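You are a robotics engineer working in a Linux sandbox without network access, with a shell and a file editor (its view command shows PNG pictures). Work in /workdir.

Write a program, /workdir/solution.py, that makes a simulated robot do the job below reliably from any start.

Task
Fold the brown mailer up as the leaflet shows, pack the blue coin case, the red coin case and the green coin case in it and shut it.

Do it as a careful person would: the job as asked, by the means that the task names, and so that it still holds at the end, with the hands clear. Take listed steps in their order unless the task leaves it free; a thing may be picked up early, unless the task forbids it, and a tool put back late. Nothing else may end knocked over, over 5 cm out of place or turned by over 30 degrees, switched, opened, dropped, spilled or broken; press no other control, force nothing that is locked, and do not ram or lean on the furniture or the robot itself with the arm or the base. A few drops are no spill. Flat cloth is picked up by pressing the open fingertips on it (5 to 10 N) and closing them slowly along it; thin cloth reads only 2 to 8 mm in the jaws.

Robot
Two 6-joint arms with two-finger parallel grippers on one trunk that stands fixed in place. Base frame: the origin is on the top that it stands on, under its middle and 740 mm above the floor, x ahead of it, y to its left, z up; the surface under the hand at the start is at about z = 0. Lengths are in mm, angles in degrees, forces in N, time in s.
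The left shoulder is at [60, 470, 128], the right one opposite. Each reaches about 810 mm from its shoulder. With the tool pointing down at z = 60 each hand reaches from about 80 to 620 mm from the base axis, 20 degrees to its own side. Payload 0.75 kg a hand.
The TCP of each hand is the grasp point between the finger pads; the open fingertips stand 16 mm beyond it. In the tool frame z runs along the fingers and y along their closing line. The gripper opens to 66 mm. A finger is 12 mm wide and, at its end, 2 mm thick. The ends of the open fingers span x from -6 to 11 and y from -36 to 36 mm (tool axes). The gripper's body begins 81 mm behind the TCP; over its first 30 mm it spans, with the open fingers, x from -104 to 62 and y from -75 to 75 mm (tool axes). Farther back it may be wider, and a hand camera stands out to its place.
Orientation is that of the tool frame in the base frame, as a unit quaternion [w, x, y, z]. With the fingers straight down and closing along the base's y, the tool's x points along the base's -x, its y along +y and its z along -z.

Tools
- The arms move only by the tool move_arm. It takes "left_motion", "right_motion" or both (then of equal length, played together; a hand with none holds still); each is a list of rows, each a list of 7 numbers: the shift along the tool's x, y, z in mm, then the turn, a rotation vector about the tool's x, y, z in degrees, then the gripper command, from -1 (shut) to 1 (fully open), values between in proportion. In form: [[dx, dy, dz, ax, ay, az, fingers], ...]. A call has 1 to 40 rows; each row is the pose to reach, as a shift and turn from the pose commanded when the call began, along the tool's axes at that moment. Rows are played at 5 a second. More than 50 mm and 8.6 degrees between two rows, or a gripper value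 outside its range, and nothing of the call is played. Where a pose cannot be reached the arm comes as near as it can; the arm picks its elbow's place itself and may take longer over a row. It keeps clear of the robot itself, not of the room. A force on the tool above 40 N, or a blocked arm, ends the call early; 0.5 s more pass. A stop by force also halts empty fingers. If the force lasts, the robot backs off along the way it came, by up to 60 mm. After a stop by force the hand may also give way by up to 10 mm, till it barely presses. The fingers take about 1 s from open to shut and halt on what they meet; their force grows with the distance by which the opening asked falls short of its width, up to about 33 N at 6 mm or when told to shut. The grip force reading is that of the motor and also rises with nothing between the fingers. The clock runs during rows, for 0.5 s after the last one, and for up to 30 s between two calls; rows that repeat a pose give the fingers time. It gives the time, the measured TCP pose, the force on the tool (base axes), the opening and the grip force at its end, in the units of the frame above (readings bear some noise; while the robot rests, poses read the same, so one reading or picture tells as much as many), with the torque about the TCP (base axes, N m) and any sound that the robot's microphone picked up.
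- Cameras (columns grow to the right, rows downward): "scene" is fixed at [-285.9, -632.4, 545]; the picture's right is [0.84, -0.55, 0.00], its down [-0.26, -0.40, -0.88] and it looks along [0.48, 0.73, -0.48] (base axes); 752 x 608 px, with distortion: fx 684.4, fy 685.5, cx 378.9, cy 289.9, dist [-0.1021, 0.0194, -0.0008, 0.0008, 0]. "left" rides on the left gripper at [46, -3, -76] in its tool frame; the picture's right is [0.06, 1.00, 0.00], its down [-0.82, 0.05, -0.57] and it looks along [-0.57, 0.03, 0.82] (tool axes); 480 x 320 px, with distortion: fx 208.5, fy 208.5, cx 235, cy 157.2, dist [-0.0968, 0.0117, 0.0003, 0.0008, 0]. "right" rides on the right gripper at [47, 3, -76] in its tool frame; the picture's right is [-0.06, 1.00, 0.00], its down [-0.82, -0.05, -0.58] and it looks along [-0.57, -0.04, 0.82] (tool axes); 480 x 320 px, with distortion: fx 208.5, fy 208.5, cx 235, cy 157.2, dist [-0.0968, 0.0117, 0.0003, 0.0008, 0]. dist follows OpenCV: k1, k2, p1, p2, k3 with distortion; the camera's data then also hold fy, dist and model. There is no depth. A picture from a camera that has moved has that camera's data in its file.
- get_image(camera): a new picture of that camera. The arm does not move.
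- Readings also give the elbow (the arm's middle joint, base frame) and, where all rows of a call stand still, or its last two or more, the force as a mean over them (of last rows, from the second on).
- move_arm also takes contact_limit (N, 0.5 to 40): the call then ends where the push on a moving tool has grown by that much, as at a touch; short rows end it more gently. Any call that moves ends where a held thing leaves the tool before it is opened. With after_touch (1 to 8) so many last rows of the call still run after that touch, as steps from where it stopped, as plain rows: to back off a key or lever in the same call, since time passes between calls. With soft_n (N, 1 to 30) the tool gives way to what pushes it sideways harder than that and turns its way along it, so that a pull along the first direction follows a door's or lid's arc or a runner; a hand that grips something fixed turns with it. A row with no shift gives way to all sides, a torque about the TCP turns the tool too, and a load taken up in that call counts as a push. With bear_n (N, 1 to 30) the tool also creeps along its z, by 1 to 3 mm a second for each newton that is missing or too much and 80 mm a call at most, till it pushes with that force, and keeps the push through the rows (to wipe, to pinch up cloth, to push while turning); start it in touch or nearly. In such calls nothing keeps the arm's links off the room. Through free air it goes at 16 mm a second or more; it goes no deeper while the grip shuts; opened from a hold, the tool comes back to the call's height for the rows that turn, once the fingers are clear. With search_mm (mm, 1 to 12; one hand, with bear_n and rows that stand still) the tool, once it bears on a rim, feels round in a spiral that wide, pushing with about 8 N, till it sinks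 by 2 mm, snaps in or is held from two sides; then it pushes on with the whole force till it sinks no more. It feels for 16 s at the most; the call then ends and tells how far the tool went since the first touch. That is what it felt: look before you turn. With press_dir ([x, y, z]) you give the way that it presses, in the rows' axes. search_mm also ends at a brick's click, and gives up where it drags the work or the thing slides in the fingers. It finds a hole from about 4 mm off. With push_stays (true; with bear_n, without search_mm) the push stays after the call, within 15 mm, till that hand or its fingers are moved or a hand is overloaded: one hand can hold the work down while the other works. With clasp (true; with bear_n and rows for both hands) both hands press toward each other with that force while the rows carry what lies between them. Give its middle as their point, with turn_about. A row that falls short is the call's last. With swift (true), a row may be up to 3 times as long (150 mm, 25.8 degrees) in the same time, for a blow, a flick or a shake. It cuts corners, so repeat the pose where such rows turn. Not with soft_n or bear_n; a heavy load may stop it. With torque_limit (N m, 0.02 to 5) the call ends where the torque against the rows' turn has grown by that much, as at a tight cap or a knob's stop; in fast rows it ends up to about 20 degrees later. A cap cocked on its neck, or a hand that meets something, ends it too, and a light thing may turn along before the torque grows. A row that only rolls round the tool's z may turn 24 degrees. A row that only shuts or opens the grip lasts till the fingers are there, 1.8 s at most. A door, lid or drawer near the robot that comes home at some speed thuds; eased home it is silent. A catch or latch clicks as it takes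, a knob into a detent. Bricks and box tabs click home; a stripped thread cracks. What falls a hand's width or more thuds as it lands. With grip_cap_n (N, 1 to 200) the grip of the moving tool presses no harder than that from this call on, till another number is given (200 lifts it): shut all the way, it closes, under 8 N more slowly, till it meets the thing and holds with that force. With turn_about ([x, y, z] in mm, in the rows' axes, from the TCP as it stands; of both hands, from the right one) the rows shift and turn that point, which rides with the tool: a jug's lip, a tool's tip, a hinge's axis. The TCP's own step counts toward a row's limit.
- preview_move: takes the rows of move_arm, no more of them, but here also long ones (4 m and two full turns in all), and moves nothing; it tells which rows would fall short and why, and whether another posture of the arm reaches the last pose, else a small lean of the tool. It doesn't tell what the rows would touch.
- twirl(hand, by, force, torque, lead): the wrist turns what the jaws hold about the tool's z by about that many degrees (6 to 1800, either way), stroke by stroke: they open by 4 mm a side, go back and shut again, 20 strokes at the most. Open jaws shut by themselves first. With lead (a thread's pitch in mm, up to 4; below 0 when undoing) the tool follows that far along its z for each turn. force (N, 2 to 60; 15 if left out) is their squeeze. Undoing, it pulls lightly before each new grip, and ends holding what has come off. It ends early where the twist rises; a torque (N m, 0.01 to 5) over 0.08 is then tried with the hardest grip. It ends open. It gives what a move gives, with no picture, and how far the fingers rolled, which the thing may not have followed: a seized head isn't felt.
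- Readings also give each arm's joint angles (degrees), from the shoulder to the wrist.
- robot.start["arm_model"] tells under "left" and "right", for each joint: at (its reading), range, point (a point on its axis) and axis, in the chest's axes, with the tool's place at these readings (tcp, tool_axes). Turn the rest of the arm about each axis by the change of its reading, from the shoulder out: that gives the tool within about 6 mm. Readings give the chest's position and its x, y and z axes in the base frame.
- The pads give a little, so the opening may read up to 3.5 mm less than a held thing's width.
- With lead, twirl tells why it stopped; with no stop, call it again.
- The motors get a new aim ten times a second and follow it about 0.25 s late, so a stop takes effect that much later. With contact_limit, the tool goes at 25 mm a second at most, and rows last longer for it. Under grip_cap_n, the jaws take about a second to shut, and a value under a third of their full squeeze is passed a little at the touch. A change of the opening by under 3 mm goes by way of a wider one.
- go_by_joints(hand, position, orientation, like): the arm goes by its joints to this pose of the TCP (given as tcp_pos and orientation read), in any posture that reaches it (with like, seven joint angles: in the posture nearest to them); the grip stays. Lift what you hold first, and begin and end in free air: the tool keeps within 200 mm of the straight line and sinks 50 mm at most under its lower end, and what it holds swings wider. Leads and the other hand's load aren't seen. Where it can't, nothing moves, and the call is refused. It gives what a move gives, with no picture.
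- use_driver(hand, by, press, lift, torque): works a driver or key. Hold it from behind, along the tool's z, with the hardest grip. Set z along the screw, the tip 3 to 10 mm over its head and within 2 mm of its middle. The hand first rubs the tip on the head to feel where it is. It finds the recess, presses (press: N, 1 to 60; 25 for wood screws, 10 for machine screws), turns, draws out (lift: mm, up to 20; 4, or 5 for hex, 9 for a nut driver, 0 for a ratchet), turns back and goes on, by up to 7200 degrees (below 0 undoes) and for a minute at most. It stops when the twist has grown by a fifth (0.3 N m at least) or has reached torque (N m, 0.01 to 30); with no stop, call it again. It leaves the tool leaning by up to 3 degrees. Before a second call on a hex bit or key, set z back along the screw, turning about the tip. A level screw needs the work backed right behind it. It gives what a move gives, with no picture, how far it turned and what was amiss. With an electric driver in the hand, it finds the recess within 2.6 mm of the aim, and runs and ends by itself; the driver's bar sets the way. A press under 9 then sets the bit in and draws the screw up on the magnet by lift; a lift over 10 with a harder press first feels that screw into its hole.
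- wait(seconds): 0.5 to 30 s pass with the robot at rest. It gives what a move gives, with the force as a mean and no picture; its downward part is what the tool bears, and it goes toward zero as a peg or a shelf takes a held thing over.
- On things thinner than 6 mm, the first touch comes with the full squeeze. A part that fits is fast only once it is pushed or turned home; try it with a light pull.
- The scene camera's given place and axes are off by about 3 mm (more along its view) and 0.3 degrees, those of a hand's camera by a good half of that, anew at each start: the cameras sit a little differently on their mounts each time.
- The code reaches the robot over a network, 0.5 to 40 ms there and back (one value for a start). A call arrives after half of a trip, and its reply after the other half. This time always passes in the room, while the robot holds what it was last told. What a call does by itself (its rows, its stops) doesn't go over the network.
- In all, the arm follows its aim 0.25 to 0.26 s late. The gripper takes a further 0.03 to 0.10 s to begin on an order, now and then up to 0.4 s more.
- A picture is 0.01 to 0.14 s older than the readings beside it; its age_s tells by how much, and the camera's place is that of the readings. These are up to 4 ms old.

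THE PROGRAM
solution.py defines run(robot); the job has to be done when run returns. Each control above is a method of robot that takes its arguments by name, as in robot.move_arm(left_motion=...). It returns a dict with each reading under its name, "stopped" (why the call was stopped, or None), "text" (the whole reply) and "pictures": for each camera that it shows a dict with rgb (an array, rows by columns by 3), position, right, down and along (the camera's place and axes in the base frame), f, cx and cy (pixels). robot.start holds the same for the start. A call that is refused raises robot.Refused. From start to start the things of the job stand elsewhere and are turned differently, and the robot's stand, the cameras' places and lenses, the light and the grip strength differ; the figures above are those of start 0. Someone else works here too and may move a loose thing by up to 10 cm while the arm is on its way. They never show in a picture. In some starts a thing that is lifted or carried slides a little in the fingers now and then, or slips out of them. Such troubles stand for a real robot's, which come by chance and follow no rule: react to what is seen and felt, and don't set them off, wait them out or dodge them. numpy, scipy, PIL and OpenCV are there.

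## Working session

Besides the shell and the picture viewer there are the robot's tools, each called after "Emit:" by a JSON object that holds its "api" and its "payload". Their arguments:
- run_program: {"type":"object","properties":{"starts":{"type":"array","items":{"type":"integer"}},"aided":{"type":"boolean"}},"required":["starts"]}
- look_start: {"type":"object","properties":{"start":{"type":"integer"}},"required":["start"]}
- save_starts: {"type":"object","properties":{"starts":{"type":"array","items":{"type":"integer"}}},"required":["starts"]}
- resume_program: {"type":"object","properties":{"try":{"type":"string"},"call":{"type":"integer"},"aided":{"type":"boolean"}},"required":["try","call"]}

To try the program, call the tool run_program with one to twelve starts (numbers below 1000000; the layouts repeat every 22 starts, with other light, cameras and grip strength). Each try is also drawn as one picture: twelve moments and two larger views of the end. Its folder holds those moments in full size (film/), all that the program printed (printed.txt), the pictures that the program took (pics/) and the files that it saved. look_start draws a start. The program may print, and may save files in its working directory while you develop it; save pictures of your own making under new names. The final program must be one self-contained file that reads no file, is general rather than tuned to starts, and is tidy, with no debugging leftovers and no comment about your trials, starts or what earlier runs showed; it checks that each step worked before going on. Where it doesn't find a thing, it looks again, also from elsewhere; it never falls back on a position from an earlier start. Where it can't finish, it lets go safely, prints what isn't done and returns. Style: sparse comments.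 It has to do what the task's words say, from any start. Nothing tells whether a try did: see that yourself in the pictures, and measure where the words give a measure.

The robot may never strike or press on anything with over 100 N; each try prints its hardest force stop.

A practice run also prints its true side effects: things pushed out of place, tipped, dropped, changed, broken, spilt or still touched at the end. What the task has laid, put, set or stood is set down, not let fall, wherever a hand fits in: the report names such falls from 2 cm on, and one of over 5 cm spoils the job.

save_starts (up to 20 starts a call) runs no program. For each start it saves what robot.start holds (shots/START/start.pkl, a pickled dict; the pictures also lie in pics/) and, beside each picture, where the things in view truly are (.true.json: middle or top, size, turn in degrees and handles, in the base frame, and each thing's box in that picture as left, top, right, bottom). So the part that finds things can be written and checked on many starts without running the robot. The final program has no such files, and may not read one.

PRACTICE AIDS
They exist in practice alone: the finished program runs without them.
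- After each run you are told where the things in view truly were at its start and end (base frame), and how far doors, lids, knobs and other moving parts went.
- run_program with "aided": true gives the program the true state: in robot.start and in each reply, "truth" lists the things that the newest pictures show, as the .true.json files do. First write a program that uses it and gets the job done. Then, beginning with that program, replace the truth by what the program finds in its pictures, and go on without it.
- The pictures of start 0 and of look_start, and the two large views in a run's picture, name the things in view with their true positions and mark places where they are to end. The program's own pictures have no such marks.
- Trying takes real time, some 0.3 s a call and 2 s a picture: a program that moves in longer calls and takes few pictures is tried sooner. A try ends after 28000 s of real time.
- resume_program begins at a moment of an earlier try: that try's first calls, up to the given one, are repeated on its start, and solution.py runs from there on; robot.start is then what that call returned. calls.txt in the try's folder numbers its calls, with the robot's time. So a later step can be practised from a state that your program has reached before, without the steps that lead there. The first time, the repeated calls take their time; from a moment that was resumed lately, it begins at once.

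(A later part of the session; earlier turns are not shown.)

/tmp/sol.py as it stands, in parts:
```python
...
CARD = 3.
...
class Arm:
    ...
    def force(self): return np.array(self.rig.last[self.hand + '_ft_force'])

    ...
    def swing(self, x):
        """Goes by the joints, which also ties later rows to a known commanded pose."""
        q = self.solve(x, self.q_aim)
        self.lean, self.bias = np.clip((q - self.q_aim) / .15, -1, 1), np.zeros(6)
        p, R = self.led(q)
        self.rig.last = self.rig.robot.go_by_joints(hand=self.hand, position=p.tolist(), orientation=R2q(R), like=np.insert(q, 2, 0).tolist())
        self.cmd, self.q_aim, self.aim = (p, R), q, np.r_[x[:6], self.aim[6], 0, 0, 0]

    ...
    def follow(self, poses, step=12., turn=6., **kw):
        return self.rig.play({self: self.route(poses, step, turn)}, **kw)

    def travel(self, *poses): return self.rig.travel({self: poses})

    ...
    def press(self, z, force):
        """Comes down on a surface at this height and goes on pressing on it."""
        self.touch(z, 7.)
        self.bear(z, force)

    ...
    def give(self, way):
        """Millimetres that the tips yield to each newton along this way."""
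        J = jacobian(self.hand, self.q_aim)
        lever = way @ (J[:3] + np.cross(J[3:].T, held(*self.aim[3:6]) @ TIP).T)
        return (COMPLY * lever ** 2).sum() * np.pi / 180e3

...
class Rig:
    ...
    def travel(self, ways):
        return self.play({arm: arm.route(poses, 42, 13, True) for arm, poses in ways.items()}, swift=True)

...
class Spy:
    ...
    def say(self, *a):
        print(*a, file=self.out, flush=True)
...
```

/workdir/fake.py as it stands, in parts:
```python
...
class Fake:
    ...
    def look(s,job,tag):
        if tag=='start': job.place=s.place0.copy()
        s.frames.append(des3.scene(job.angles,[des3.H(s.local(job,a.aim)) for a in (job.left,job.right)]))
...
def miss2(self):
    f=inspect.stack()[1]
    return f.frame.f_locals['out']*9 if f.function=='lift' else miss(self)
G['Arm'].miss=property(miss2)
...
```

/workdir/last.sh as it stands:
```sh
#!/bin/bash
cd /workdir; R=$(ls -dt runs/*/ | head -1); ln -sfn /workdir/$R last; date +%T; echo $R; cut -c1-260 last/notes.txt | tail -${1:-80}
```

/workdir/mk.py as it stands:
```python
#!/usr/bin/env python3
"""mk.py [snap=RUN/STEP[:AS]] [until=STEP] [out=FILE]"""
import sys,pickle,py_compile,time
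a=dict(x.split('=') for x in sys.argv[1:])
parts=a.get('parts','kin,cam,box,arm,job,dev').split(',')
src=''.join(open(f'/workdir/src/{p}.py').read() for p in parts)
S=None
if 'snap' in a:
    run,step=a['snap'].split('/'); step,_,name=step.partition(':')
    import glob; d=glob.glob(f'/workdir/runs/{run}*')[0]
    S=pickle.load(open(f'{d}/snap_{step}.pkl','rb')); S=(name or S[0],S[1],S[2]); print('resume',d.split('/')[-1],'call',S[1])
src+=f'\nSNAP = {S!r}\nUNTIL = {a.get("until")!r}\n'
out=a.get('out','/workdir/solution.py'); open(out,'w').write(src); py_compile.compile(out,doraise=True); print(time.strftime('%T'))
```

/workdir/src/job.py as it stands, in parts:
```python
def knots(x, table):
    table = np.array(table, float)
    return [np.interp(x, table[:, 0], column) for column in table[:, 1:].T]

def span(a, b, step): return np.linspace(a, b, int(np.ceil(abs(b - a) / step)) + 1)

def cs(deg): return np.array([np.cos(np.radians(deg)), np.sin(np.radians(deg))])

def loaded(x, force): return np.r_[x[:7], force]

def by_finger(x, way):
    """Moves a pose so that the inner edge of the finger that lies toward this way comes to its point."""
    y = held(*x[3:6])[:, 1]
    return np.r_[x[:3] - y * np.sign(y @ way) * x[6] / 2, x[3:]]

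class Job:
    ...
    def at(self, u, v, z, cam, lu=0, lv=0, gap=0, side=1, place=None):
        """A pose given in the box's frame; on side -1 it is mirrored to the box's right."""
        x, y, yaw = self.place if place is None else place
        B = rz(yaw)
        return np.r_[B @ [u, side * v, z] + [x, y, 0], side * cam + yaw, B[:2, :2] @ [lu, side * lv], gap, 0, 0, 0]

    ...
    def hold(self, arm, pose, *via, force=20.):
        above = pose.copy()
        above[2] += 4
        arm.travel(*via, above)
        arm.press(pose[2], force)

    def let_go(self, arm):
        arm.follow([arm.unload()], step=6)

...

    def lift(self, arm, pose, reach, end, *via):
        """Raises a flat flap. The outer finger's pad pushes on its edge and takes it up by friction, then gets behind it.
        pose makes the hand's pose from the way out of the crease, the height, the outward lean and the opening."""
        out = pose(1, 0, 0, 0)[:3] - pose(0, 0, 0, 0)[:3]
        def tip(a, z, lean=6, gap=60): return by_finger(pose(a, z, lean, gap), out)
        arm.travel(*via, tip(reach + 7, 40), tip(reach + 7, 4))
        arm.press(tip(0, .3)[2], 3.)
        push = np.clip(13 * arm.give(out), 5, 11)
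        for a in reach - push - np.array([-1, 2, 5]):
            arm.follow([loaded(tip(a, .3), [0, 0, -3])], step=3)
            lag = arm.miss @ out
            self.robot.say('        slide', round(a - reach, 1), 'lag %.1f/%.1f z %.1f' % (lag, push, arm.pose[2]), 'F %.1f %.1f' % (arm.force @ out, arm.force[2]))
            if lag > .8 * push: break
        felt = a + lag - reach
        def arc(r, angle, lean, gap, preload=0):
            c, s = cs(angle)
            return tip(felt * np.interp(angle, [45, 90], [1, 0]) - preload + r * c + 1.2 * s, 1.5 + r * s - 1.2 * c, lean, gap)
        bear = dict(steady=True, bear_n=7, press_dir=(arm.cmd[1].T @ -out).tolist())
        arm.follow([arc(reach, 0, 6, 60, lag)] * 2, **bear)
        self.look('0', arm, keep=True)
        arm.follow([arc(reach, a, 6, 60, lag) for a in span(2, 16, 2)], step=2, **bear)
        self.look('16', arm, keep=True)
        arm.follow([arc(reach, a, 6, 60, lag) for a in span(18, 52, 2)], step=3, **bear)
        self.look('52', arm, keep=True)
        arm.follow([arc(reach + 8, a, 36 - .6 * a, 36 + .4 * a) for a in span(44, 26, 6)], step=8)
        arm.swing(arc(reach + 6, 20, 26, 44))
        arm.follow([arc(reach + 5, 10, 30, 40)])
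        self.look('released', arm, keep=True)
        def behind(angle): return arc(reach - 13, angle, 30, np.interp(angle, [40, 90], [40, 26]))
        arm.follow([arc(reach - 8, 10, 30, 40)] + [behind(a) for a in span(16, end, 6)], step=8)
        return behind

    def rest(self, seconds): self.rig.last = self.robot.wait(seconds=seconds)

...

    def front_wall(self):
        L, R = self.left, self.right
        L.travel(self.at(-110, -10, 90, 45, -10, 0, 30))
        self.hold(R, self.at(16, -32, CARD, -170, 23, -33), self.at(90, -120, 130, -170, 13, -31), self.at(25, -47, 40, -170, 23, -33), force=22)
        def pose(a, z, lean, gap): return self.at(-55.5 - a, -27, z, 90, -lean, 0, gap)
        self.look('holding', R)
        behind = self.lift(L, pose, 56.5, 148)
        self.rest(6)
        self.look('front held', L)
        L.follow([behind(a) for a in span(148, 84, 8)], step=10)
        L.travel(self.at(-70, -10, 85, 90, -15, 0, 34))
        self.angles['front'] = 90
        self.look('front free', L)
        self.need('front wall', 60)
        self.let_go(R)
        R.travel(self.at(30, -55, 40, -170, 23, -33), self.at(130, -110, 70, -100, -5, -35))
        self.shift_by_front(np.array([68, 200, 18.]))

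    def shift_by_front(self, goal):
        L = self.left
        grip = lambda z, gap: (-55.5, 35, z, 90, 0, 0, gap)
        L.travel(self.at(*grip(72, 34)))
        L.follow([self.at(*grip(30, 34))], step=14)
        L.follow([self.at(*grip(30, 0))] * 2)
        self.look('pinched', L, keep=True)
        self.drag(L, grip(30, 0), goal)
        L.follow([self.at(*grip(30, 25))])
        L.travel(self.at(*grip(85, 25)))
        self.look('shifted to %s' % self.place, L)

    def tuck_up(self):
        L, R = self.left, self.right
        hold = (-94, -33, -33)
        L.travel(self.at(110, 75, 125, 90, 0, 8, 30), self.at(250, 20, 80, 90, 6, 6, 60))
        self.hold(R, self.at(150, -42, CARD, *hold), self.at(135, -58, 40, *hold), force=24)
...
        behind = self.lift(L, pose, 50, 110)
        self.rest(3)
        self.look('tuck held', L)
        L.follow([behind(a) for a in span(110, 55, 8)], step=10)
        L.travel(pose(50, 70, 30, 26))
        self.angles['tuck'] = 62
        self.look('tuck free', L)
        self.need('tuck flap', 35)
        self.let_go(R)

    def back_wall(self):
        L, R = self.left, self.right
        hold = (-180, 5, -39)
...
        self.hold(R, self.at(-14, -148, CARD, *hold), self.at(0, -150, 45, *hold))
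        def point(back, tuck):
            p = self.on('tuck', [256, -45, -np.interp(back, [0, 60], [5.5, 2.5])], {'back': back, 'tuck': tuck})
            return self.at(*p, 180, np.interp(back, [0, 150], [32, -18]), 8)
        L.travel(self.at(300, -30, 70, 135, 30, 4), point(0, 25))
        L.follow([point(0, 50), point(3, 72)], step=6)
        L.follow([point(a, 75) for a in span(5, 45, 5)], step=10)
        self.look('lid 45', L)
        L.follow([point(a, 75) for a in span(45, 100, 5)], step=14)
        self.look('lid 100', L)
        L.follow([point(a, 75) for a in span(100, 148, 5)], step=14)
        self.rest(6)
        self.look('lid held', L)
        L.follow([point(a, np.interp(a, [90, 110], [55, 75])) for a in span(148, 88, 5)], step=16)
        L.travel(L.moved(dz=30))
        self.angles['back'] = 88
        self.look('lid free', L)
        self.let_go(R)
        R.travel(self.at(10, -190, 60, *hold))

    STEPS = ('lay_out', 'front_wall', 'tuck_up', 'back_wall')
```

```bash
cd /workdir && python3 - <<'EOF'
s=open('src/job.py').read()
a=s.index("        bear = dict(steady=True"); b=s.index("        return behind")
s=s[:a]+'''        bear = dict(steady=True, bear_n=11, press_dir=(arm.cmd[1].T @ -out).tolist())
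        arm.follow([arc(reach, a, 6, 60, lag) for a in span(1, 24, 2)], step=2, **bear)
        self.look('24', arm, keep=True)
        arm.follow([arc(reach, a, 6, 60, lag) for a in span(26, 42, 2)], step=2.5, **bear)
        self.look('42', arm, keep=True)
        arm.follow([arc(reach, a, 6, 60, lag) for a in span(40, 14, 4)], step=5, **{**bear, 'bear_n': 7})
        self.look('14', arm, keep=True)
        arm.follow([arc(reach + 14, 14, 10, 60)], step=5)
        arm.swing(arc(reach + 8, 12, 36, 44))
        self.look('released', arm, keep=True)
        def behind(angle): return arc(reach - 13, angle, np.interp(angle, [30, 70], [36, 30]), np.interp(angle, [40, 90], [44, 26]))
        arm.follow([arc(reach + 5, 4, 36, 44), arc(reach - 8, 5, 36, 44)] + [behind(a) for a in span(14, end, 6)], step=7)
'''+s[b:]
s=s.replace("self.at(25, -47, 40, -170, 23, -33), force=22)","self.at(25, -47, 40, -170, 23, -33), force=26)")
open('src/job.py','w').write(s)
EOF
python3 fake.py 2>&1 | tail; ./mk.py snap=020/front_wall
```

```text
  t=23 lift<front_wall  n=5 hands/rail=10@3
  t=25 lift<front_wall  n=12 hands/rail=10@0
  t=35 lift<front_wall  n=19 hands/f1=11@18
  t=58 shift_by_front<front_wall swift n=4 L:front/f-1=10@0
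== lay_out 0 0.0
== front_wall 9 11.3
== tuck_up 38 58.999999999999986
== back_wall 60 91.00000000000001
== end 76 123.50000000000001

resume 020_start7 call 13
23:08:36
```

Emit:
{"api": "resume_program", "payload": {"try": "020_start7", "call": 13, "aided": true}}

```text
start 7: the program ran to its end; ended at 52 s after 32 calls; force stops 0; side effects: sale mailer is still touched; picture: runs/030_start7/film.png
truly, at the start (base frame, mm): brown mailer middle [127.0, 150.0, 2.0], turned -85.0 degrees; blue coin case middle [214.0, -195.0, 12.0], turned 118.0 degrees; brown mailer inside top [131.0, 151.0, 3.0], turned -85.0 degrees; red coin case middle [137.0, -232.0, 12.0], turned 110.0 degrees; green coin case middle [60.0, -268.0, 12.0], turned 121.0 degrees; brown mailer right lid wing middle [305.0, 63.0, 2.0], turned to -0.0 degrees (shut 90.0, open 0.0); brown mailer right back ear middle [221.0, 44.0, 2.0], turned to -0.0 degrees (shut 90.0, open 0.0); brown tray middle [460.0, -230.0, 15.0], turned -90.0 degrees; brown mailer right wall top middle [142.0, -4.0, 2.0], turned to -0.0 degrees (shut 90.0, open 0.0); brown mailer right outer wall middle [139.0, 28.0, 2.0], turned to 0.0 degrees (shut 90.0, open 0.0); brown mailer right inner wall middle [145.0, -35.0, 2.0], turned to -0.0 degrees (shut 90.0, open 0.0); brown mailer lid middle [294.0, 166.0, 2.0], turned to 0.4 degrees (shut 90.0, open 0.0); brown mailer back wall middle [212.0, 158.0, 2.0], turned to 0.2 degrees (shut 90.0, open 0.0); red cloth middle [432.0, 130.0, 10.0], its own corners [[385.0, 322.0, 1.0], [374.0, -63.0, 1.0], [503.0, -63.0, 1.0], [478.0, 325.0, 2.0]], 41% lying open; brown mailer tuck flap middle [373.0, 173.0, 3.0], turned to 0.1 degrees (shut 90.0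, open 0.0); grey goods tray middle [137.0, -232.0, 6.0], turned 115.0 degrees
truly, at the end (base frame, mm): brown mailer middle [118.0, 203.0, 2.0], turned -93.0 degrees; blue coin case middle [214.0, -195.0, 12.0], turned 118.0 degrees; brown mailer inside top [122.0, 203.0, 3.0], turned -93.0 degrees; red coin case middle [137.0, -232.0, 12.0], turned 110.0 degrees; green coin case middle [60.0, -268.0, 12.0], turned 121.0 degrees; brown mailer back wall middle [203.0, 198.0, 2.0], turned to 0.3 degrees (shut 90.0, open 0.0); brown mailer right outer wall middle [111.0, 80.0, 2.0], turned to 0.2 degrees (shut 90.0, open 0.0); brown mailer right back ear middle [195.0, 84.0, 2.0], turned to 0.3 degrees (shut 90.0, open 0.0); brown mailer front wall middle [34.0, 207.0, 2.0], turned to 0.0 degrees (shut 90.0, open 0.0); brown mailer right wall top middle [110.0, 48.0, 2.0], turned to -0.0 degrees (shut 90.0, open 0.0); brown mailer right front ear middle [29.0, 93.0, 2.0], turned to 0.0 degrees (shut 90.0, open 0.0); brown mailer right inner wall middle [108.0, 16.0, 2.0], turned to -0.0 degrees (shut 90.0, open 0.0); brown mailer lid middle [285.0, 194.0, 2.0], turned to 0.3 degrees (shut 90.0, open 0.0); brown mailer right lid wing middle [280.0, 90.0, 2.0], turned to -0.0 degrees (shut 90.0, open 0.0); brown mailer left front ear middle [41.0, 322.0, 2.0], turned to 0.0 degrees (shut 90.0, open 0.0); brown mailer left outer wall middle [125.0, 325.0, 2.0], turned to 0.7 degrees (shut 90.0, open 0.0)
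truly, parts that move: brown mailer right lid wing turns from 90 (shut) to 0 (open) degrees: -0 at the start, -0 to -0 on the way, -0 at the end; brown mailer right back ear turns from 90 (shut) to 0 (open) degrees: -0 at the start, -0 to 0.3 on the way, 0.3 at the end; brown mailer right wall top turns from 90 (shut) to 0 (open) degrees: -0 at the start, -0 to -0 on the way, -0 at the end; brown mailer right outer wall turns from 90 (shut) to 0 (open) degrees: 0 at the start, 0 to 0.2 on the way, 0.2 at the end; brown mailer right inner wall turns from 90 (shut) to 0 (open) degrees: -0 at the start, -0 to -0 on the way, -0 at the end; brown mailer lid turns from 90 (shut) to 0 (open) degrees: 0.4 at the start, 0.3 to 0.6 on the way, 0.3 at the end; brown mailer back wall turns from 90 (shut) to 0 (open) degrees: 0.2 at the start, 0 to 0.3 on the way, 0.3 at the end; brown mailer tuck flap turns from 90 (shut) to 0 (open) degrees: 0.1 at the start, 0.1 to 0.1 on the way, 0.1 at the end
ERROR
```

```bash
cd /workdir && ./last.sh 120
```

```text
23:10:54
runs/030_start7/
== front_wall 13 12.1
[22] holding t=20.8 [111.0, 203.0, 2.0] -91.0 0 
       l tip [-110.   -11.3   89.3] miss [-0.  -1.3 -0.7] F [ 1.7  3.7 -0.3] gap 29.9 shift [ 0.   0.  -3.1]
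       r tip [ 14.  -30.2   2.5] miss [-2.   1.8 -0.5] F [-0.7  1.7 16.6] gap 0.2 shift [ 2.   0.  -8.4]
        slide -5.6 lag 7.0/6.6 z 2.8 F 11.6 0.0
[30] 24 t=30.6 [118.0, 203.0, 2.0] -93.0 0 
       l tip [-64.2 -22.   22.2] miss [ 8.   5.  -4.4] F [-0.1  1.2 -4.8] gap 59.4 shift [ 0.   0.  -2.3]
       r tip [ 20.6 -33.2   2.2] miss [ 3.   0.5 -0.8] F [ 2.5  0.7 18.7] gap 0.2 shift [ 2.   0.  -8.4]
[32] 42 t=32.7 [118.0, 203.0, 2.0] -93.0 0 
       l tip [-21.7 -22.1  36.8] miss [41.2  4.9 -4.8] F [-4.3  1.6 -6.1] gap 59.4 shift [ 0.   0.  -2.3]
       r tip [ 20.4 -33.2   2.3] miss [ 2.9  0.5 -0.7] F [ 2.6  0.5 18.8] gap 0.2 shift [ 2.   0.  -8.4]
[34] 14 t=34.5 [118.0, 203.0, 2.0] -93.0 0 
       l tip [-22.3 -32.2  29. ] miss [52.9 -5.2 11.9] F [-6.5  0.8 11.2] gap 59.4 shift [ 0.   0.  -2.3]
       r tip [ 20.6 -33.3   2.3] miss [ 3.   0.4 -0.7] F [ 2.5  1.5 17.7] gap 0.2 shift [ 2.   0.  -8.4]
[37] released t=37.2 [118.0, 203.0, 2.0] -93.0 0 
       l tip [-102.2  -27.7   26.5] miss [ 0.3 -0.7 -0.1] F [3.9 5.8 0.3] gap 59.4 shift [ 0.   0.  -2.3]
       r tip [ 20.5 -33.3   2.3] miss [ 2.9  0.4 -0.7] F [ 2.6  1.9 19.6] gap 0.2 shift [ 2.   0.  -8.4]
[40] front held t=47.9 [118.0, 203.0, 2.0] -93.0 0 
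       l tip [ -7.8 -24.4  31.5] miss [ 0.2  2.6 -0.6] F [-0.8  0.4  2. ] gap 25.8 shift [ 0.   0.  -2.3]
       r tip [ 20.3 -33.4   2.2] miss [ 2.7  0.3 -0.8] F [ 2.2  0.7 20.2] gap 0.2 shift [ 2.   0.  -8.4]
[43] front free t=51.9 [118.0, 203.0, 2.0] -93.0 0 
       l tip [-70.7 -10.1  85.8] miss [-0.7 -0.1  0.8] F [ 0.2  0.6 -5.5] gap 33.8 shift [ 0.   0.  -2.3]
       r tip [ 14.5 -33.1   2.2] miss [ 2.7  0.3 -0.8] F [ 2.2  1.7 20.5] gap 0.2 shift [ 2.   0.  -8.4]
Traceback (most recent call last):
  File "solution.py", line 578, in run
    getattr(job, s)()
    ~~~~~~~~~~~~~~~^^
  File "solution.py", line 455, in front_wall
    self.need('front wall', 60)
    ~~~~~~~~~^^^^^^^^^^^^^^^^^^
  File "solution.py", line 558, in dev_need
    if hasattr(self, 'seen') and name in self.seen and self.seen[name]['now'] < least: raise Stuck(name + ' did not fold')
                                                                                       ^^^^^^^^^^^^^^^^^^^^^^^^^^^^^^^^^^^
<run_path>.Stuck: front wall did not fold

[45] error t=51.9 [118.0, 203.0, 2.0] -93.0 0 
       l tip [-70.7 -10.1  85.8] miss [-0.7 -0.1  0.8] F [ 0.2  0.6 -5.5] gap 33.8 shift [ 0.   0.  -2.3]
       r tip [ 14.5 -33.1   2.2] miss [ 2.7  0.3 -0.8] F [ 2.2  1.7 20.5] gap 0.2 shift [ 2.   0.  -8.4]
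```

```bash
cd /workdir && python3 - <<'EOF'
s=open('src/job.py').read()
a=s.index("    def lift("); b=s.index("    def rest(")
s=s[:a]+'''    def edge_poses(self, pose):
        """pose makes a hand's pose from the way out of a crease, the height, the outward lean and the opening.
        Gives the way out, and the pose that puts the outer finger's tip at a distance and angle from the crease."""
        out = pose(1, 0, 0, 0)[:3] - pose(0, 0, 0, 0)[:3]
        def arc(r, angle, lean, gap, back=0):
            c, s = cs(angle)
            return by_finger(pose(back + r * c + 1.2 * s, 1.5 + r * s - 1.2 * c, lean, gap), out)
        return out, arc

    def pry(self, arm, pose, reach, top, *via):
        """Takes a flat edge up by the friction of the outer finger's pad, till its crease has taken a set."""
        out, arc = self.edge_poses(pose)
        flat = arc(reach + 7, 0, 6, 60)
        arm.travel(*via, raised(flat, 40), raised(flat, 4))
        arm.press(flat[2], 3.)
        push = np.clip(11 * arm.give(out), 4, 10)
        for a in -push - np.array([-1, 2, 5]):
            arm.follow([loaded(arc(reach, 0, 6, 60, a), [0, 0, -3])], step=3)
            lag = arm.miss @ out
            self.robot.say('        slide', round(a, 1), 'lag %.1f/%.1f z %.1f' % (lag, push, arm.pose[2]), 'F %.1f %.1f' % (arm.force @ out, arm.force[2]))
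            if lag > .8 * push: break
        bear = dict(steady=True, bear_n=4, press_dir=(arm.cmd[1].T @ -out).tolist())
        arm.follow([arc(reach, t, 6, 60, a) for t in span(1, top, 2)], step=4.5, **bear)
        self.look('top', arm, keep=True)
        arm.follow([arc(reach, t, 6, 60, a) for t in span(top, 9, 3)], step=10, **bear)
        self.look('low', arm, keep=True)
        arm.follow([arc(reach + 14, 8, 10, 50, a + lag)], step=5)
        arm.swing(arc(reach + 10, 6, 30, 50))

    def get_under(self, arm, pose, reach):
        _, arc = self.edge_poses(pose)
        arm.follow([arc(reach + 6, 8, 36, 50), arc(reach + 4, 3, 36, 50), arc(reach - 9, 4, 36, 50), arc(reach - 13, 10, 36, 50)], step=7)

    def turn_up(self, arm, pose, reach, end, seconds):
        _, arc = self.edge_poses(pose)
        def behind(angle): return arc(reach - 13, angle, *knots(angle, [(30, 36, 50), (70, 30, 34), (90, 30, 26)]))
        arm.follow([behind(a) for a in span(16, end, 6)], step=7)
        self.rest(seconds)
        self.look('held', arm)
        arm.follow([behind(a) for a in span(end, .55 * end, 8)], step=10)

'''+s[b:]
s=s.replace("def loaded(x, force)","def raised(x, by): return np.r_[x[:2], x[2] + by, x[3:]]\n\ndef loaded(x, force)")
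s=s.replace('''        above = pose.copy()
        above[2] += 4
        arm.travel(*via, above)
        arm.press(pose[2], force)
''','''        arm.travel(*via, raised(pose, 4))
        arm.press(pose[2], force)

    def push_down(self, arm, pose, *via, force=20.):
        """Holds a panel that springs up from the table."""
        arm.travel(*via, raised(pose, 22))
        arm.follow([pose], step=6)
        arm.bear(pose[2], force)
''')
a=s.index("    def front_wall("); b=s.index("    def shift_by_front(")
s=s[:a]+'''    def front_wall(self):
        L, R = self.left, self.right
        hold = (-170, 21, -33)
        L.travel(self.at(-110, -10, 90, 45, -10, 0, 30))
        self.hold(R, self.at(76, -32, CARD, *hold), self.at(120, -120, 130, -170, 13, -31), self.at(86, -47, 40, *hold))
        def pose(a, z, lean, gap): return self.at(-55.5 - a, -27, z, 90, -lean, 0, gap)
        self.look('holding', R)
        self.pry(L, lambda a, *rest: pose(a - 111, *rest), 167.5, 27)
        self.look('pried', L)
        self.need('back wall', 3)
        self.get_under(L, pose, 56.5)
        self.look('under', L)
        self.let_go(R)
        self.push_down(R, self.at(16, -32, CARD, *hold), self.at(70, -38, 30, *hold))
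        self.look('base held', L)
        self.turn_up(L, pose, 56.5, 148, 6)
        L.travel(self.at(-70, -10, 85, 90, -15, 0, 34))
        self.angles['front'] = 90
        self.look('front free', L)
        self.need('front wall', 60)

    def to_station(self):
        L, R = self.left, self.right
        self.let_go(R)
        R.travel(self.at(30, -55, 40, -170, 21, -33), self.at(130, -110, 70, -100, -5, -35))
        self.shift_by_front(np.array([68, 200, 18.]))

'''+s[b:]
a=s.index("    def tuck_up("); b=s.index("    def back_wall(")
s=s[:a]+'''    def tuck_up(self):
        L, R = self.left, self.right
        hold = (-94, -33, -33)
        L.travel(self.at(110, 75, 125, 90, 0, 8, 30), self.at(270, 20, 80, 90, 20, 6, 50))
        self.push_down(R, self.at(20, -42, CARD, -130, -5, -36), self.at(60, -90, 60, -130, -5, -36), force=10)
        def pose(a, z, lean, gap): return self.at(221.1 + a, -22, z, 90, lean, 6, gap)
        self.look('base held', L)
        L.travel(self.edge_poses(pose)[1](64, 30, 36, 50))
        self.get_under(L, pose, 50)
        self.look('under', L)
        self.let_go(R)
        self.push_down(R, self.at(150, -42, CARD, *hold), self.at(40, -50, 30, -120, -15, -35))
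        self.look('lid held', L)
        self.turn_up(L, pose, 50, 110, 3)
        L.travel(pose(50, 70, 30, 26))
        self.angles['tuck'] = 62
        self.look('tuck free', L)
        self.need('tuck flap', 35)
        self.let_go(R)

'''+s[b:]
s=s.replace("'front_wall', 'tuck_up'","'front_wall', 'to_station', 'tuck_up'")
open('src/job.py','w').write(s)
EOF
sed -i "s/if f.function=='lift'/if f.function=='pry'/" fake.py; python3 fake.py 2>&1 | tail -20; ./mk.py snap=020/front_wall
```

```text
  t=13 hold<front_wall swift n=11 R:reach=8@10 R:lim=12@10
  t=16 hold<front_wall  n=1 R:reach=8@0 R:lim=12@0
  t=16 hold<front_wall  n=1 R:reach=8@0 R:lim=12@0
  t=17 hold<front_wall  n=1 R:reach=8@0 R:lim=11@0
  t=18 hold<front_wall  n=1 R:reach=8@0 R:lim=12@0
  t=35 let_go<front_wall  n=2 R:reach=8@1 R:lim=12@0
  t=37 push_down<front_wall swift n=4 R:reach=11@0
  t=40 turn_up<front_wall  n=14 hands/f1=10@13
  t=62 shift_by_front<to_station swift n=4 L:front/f-1=10@0
  t=67 push_down<tuck_up  n=4 R:front earR/cam=9@3
  t=69 push_down<tuck_up  n=1 R:front earR/cam=9@0
  t=73 let_go<tuck_up  n=2 R:front earR/cam=9@0
== lay_out 0 0.0
== front_wall 9 11.3
== to_station 34 51.999999999999986
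== tuck_up 42 62.999999999999986
== back_wall 57 85.79999999999998
== end 73 118.29999999999998

resume 020_start7 call 13
23:19:52
```

```bash
cd /workdir; ls; wc -l src/*.py solution.py; cat src/job.py
```

```text
__pycache__
an1.py
an10.py
an2.py
an3.py
an4.py
an5.py
an6.py
an7.py
an8.py
an9.py
d1.py
d2.py
d3.py
des1.py
des2.py
des3.py
dump.py
fake.py
fitsag.py
fitsag2.py
fitsag3.py
fitsag4.py
geo.py
geo1.py
last
last.sh
mk.py
mk.sh
mont.py
pics
runs
shots
solution.py
src
start0
v
zoom.py
  198 src/arm.py
  167 src/arm_old.py
   45 src/box.py
   33 src/cam.py
   73 src/dev.py
   42 src/e1.py
   32 src/e2.py
   19 src/e3.py
   29 src/e4.py
   36 src/e5.py
   15 src/e6.py
   35 src/e7.py
  195 src/job.py
   70 src/kin.py
   13 src/paths.py
  617 solution.py
 1619 total

def knots(x, table):
    table = np.array(table, float)
    return [np.interp(x, table[:, 0], column) for column in table[:, 1:].T]

def span(a, b, step): return np.linspace(a, b, int(np.ceil(abs(b - a) / step)) + 1)

def cs(deg): return np.array([np.cos(np.radians(deg)), np.sin(np.radians(deg))])

def raised(x, by): return np.r_[x[:2], x[2] + by, x[3:]]

def loaded(x, force): return np.r_[x[:7], force]

def by_finger(x, way):
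    """Moves a pose so that the inner edge of the finger that lies toward this way comes to its point."""
    y = held(*x[3:6])[:, 1]
    return np.r_[x[:3] - y * np.sign(y @ way) * x[6] / 2, x[3:]]

class Job:
    def __init__(self, robot):
        self.robot, self.rig = robot, Rig(robot)
        self.left, self.right = self.rig.left, self.rig.right
        self.place = np.zeros(3)
        self.angles = {}

    def at(self, u, v, z, cam, lu=0, lv=0, gap=0, side=1, place=None):
        """A pose given in the box's frame; on side -1 it is mirrored to the box's right."""
        x, y, yaw = self.place if place is None else place
        B = rz(yaw)
        return np.r_[B @ [u, side * v, z] + [x, y, 0], side * cam + yaw, B[:2, :2] @ [lu, side * lv], gap, 0, 0, 0]

    def way(self, u, v, z=0): return rz(self.place[2]) @ [u, v, z]

    def on(self, name, point, angles):
        """Where a point of a panel, given on the flat blank, is at these angles."""
        R, t = fold({**self.angles, **angles})[name]
        return R @ point + t

    def hold(self, arm, pose, *via, force=20.):
        arm.travel(*via, raised(pose, 4))
        arm.press(pose[2], force)

    def push_down(self, arm, pose, *via, force=20.):
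        """Holds a panel that springs up from the table."""
        arm.travel(*via, raised(pose, 22))
        arm.follow([pose], step=6)
        arm.bear(pose[2], force)

    def let_go(self, arm):
        arm.follow([arm.unload()], step=6)

    def drag(self, arm, local, goal):
        start = self.place.copy()
        arm.follow([loaded(self.at(*local, place=start + (goal - start) * t), arm.aim[7:])
                    for t in np.linspace(0, 1, 9)[1:]], step=10, turn=4)
        self.place = np.array(goal, float)

    def edge_poses(self, pose):
        """pose makes a hand's pose from the way out of a crease, the height, the outward lean and the opening.
        Gives the way out, and the pose that puts the outer finger's tip at a distance and angle from the crease."""
        out = pose(1, 0, 0, 0)[:3] - pose(0, 0, 0, 0)[:3]
        def arc(r, angle, lean, gap, back=0):
            c, s = cs(angle)
            return by_finger(pose(back + r * c + 1.2 * s, 1.5 + r * s - 1.2 * c, lean, gap), out)
        return out, arc

    def pry(self, arm, pose, reach, top, *via):
        """Takes a flat edge up by the friction of the outer finger's pad, till its crease has taken a set."""
        out, arc = self.edge_poses(pose)
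        flat = arc(reach + 7, 0, 6, 60)
        arm.travel(*via, raised(flat, 40), raised(flat, 4))
        arm.press(flat[2], 3.)
        push = np.clip(11 * arm.give(out), 4, 10)
        for a in -push - np.array([-1, 2, 5]):
            arm.follow([loaded(arc(reach, 0, 6, 60, a), [0, 0, -3])], step=3)
            lag = arm.miss @ out
            self.robot.say('        slide', round(a, 1), 'lag %.1f/%.1f z %.1f' % (lag, push, arm.pose[2]), 'F %.1f %.1f' % (arm.force @ out, arm.force[2]))
            if lag > .8 * push: break
        bear = dict(steady=True, bear_n=4, press_dir=(arm.cmd[1].T @ -out).tolist())
        arm.follow([arc(reach, t, 6, 60, a) for t in span(1, top, 2)], step=4.5, **bear)
        self.look('top', arm, keep=True)
        arm.follow([arc(reach, t, 6, 60, a) for t in span(top, 9, 3)], step=10, **bear)
        self.look('low', arm, keep=True)
        arm.follow([arc(reach + 14, 8, 10, 50, a + lag)], step=5)
        arm.swing(arc(reach + 10, 6, 30, 50))

    def get_under(self, arm, pose, reach):
        _, arc = self.edge_poses(pose)
        arm.follow([arc(reach + 6, 8, 36, 50), arc(reach + 4, 3, 36, 50), arc(reach - 9, 4, 36, 50), arc(reach - 13, 10, 36, 50)], step=7)

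    def turn_up(self, arm, pose, reach, end, seconds):
        _, arc = self.edge_poses(pose)
        def behind(angle): return arc(reach - 13, angle, *knots(angle, [(30, 36, 50), (70, 30, 34), (90, 30, 26)]))
        arm.follow([behind(a) for a in span(16, end, 6)], step=7)
        self.rest(seconds)
        self.look('held', arm)
        arm.follow([behind(a) for a in span(end, .55 * end, 8)], step=10)

    def rest(self, seconds): self.rig.last = self.robot.wait(seconds=seconds)

    def lay_out(self):
        L = self.left
        self.look('start')
        local = (0, 0, CARD, 0, -12, 0, 66)
        L.swing(self.at(0, 0, 130, 0, -12, 0, 66))
        self.right.swing(np.array([260, -60, 170, -170, 10, -25, 66]))
        self.hold(L, self.at(*local), force=12)
        self.drag(L, local, self.place + [-25, 70, 0])
        self.look('dragged to %s' % self.place, L)
        self.let_go(L)

    def front_wall(self):
        L, R = self.left, self.right
        hold = (-170, 21, -33)
        L.travel(self.at(-110, -10, 90, 45, -10, 0, 30))
        self.hold(R, self.at(76, -32, CARD, *hold), self.at(120, -120, 130, -170, 13, -31), self.at(86, -47, 40, *hold))
        def pose(a, z, lean, gap): return self.at(-55.5 - a, -27, z, 90, -lean, 0, gap)
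        self.look('holding', R)
        self.pry(L, lambda a, *rest: pose(a - 111, *rest), 167.5, 27)
        self.look('pried', L)
        self.need('back wall', 3)
        self.get_under(L, pose, 56.5)
        self.look('under', L)
        self.let_go(R)
        self.push_down(R, self.at(16, -32, CARD, *hold), self.at(70, -38, 30, *hold))
        self.look('base held', L)
        self.turn_up(L, pose, 56.5, 148, 6)
        L.travel(self.at(-70, -10, 85, 90, -15, 0, 34))
        self.angles['front'] = 90
        self.look('front free', L)
        self.need('front wall', 60)

    def to_station(self):
        L, R = self.left, self.right
        self.let_go(R)
        R.travel(self.at(30, -55, 40, -170, 21, -33), self.at(130, -110, 70, -100, -5, -35))
        self.shift_by_front(np.array([68, 200, 18.]))

    def shift_by_front(self, goal):
        L = self.left
        grip = lambda z, gap: (-55.5, 35, z, 90, 0, 0, gap)
        L.travel(self.at(*grip(72, 34)))
        L.follow([self.at(*grip(30, 34))], step=14)
        L.follow([self.at(*grip(30, 0))] * 2)
        self.look('pinched', L, keep=True)
        self.drag(L, grip(30, 0), goal)
        L.follow([self.at(*grip(30, 25))])
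        L.travel(self.at(*grip(85, 25)))
        self.look('shifted to %s' % self.place, L)

    def tuck_up(self):
        L, R = self.left, self.right
        hold = (-94, -33, -33)
        L.travel(self.at(110, 75, 125, 90, 0, 8, 30), self.at(270, 20, 80, 90, 20, 6, 50))
        self.push_down(R, self.at(20, -42, CARD, -130, -5, -36), self.at(60, -90, 60, -130, -5, -36), force=10)
        def pose(a, z, lean, gap): return self.at(221.1 + a, -22, z, 90, lean, 6, gap)
        self.look('base held', L)
        L.travel(self.edge_poses(pose)[1](64, 30, 36, 50))
        self.get_under(L, pose, 50)
        self.look('under', L)
        self.let_go(R)
        self.push_down(R, self.at(150, -42, CARD, *hold), self.at(40, -50, 30, -120, -15, -35))
        self.look('lid held', L)
        self.turn_up(L, pose, 50, 110, 3)
        L.travel(pose(50, 70, 30, 26))
        self.angles['tuck'] = 62
        self.look('tuck free', L)
        self.need('tuck flap', 35)
        self.let_go(R)

    def back_wall(self):
        L, R = self.left, self.right
        hold = (-180, 5, -39)
        R.travel(self.at(120, -90, 50, -94, -33, -33))
        self.hold(R, self.at(-14, -148, CARD, *hold), self.at(0, -150, 45, *hold))
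        def point(back, tuck):
            p = self.on('tuck', [256, -45, -np.interp(back, [0, 60], [5.5, 2.5])], {'back': back, 'tuck': tuck})
            return self.at(*p, 180, np.interp(back, [0, 150], [32, -18]), 8)
        L.travel(self.at(300, -30, 70, 135, 30, 4), point(0, 25))
        L.follow([point(0, 50), point(3, 72)], step=6)
        L.follow([point(a, 75) for a in span(5, 45, 5)], step=10)
        self.look('lid 45', L)
        L.follow([point(a, 75) for a in span(45, 100, 5)], step=14)
        self.look('lid 100', L)
        L.follow([point(a, 75) for a in span(100, 148, 5)], step=14)
        self.rest(6)
        self.look('lid held', L)
        L.follow([point(a, np.interp(a, [90, 110], [55, 75])) for a in span(148, 88, 5)], step=16)
        L.travel(L.moved(dz=30))
        self.angles['back'] = 88
        self.look('lid free', L)
        self.let_go(R)
        R.travel(self.at(10, -190, 60, *hold))

    STEPS = ('lay_out', 'front_wall', 'to_station', 'tuck_up', 'back_wall')
```

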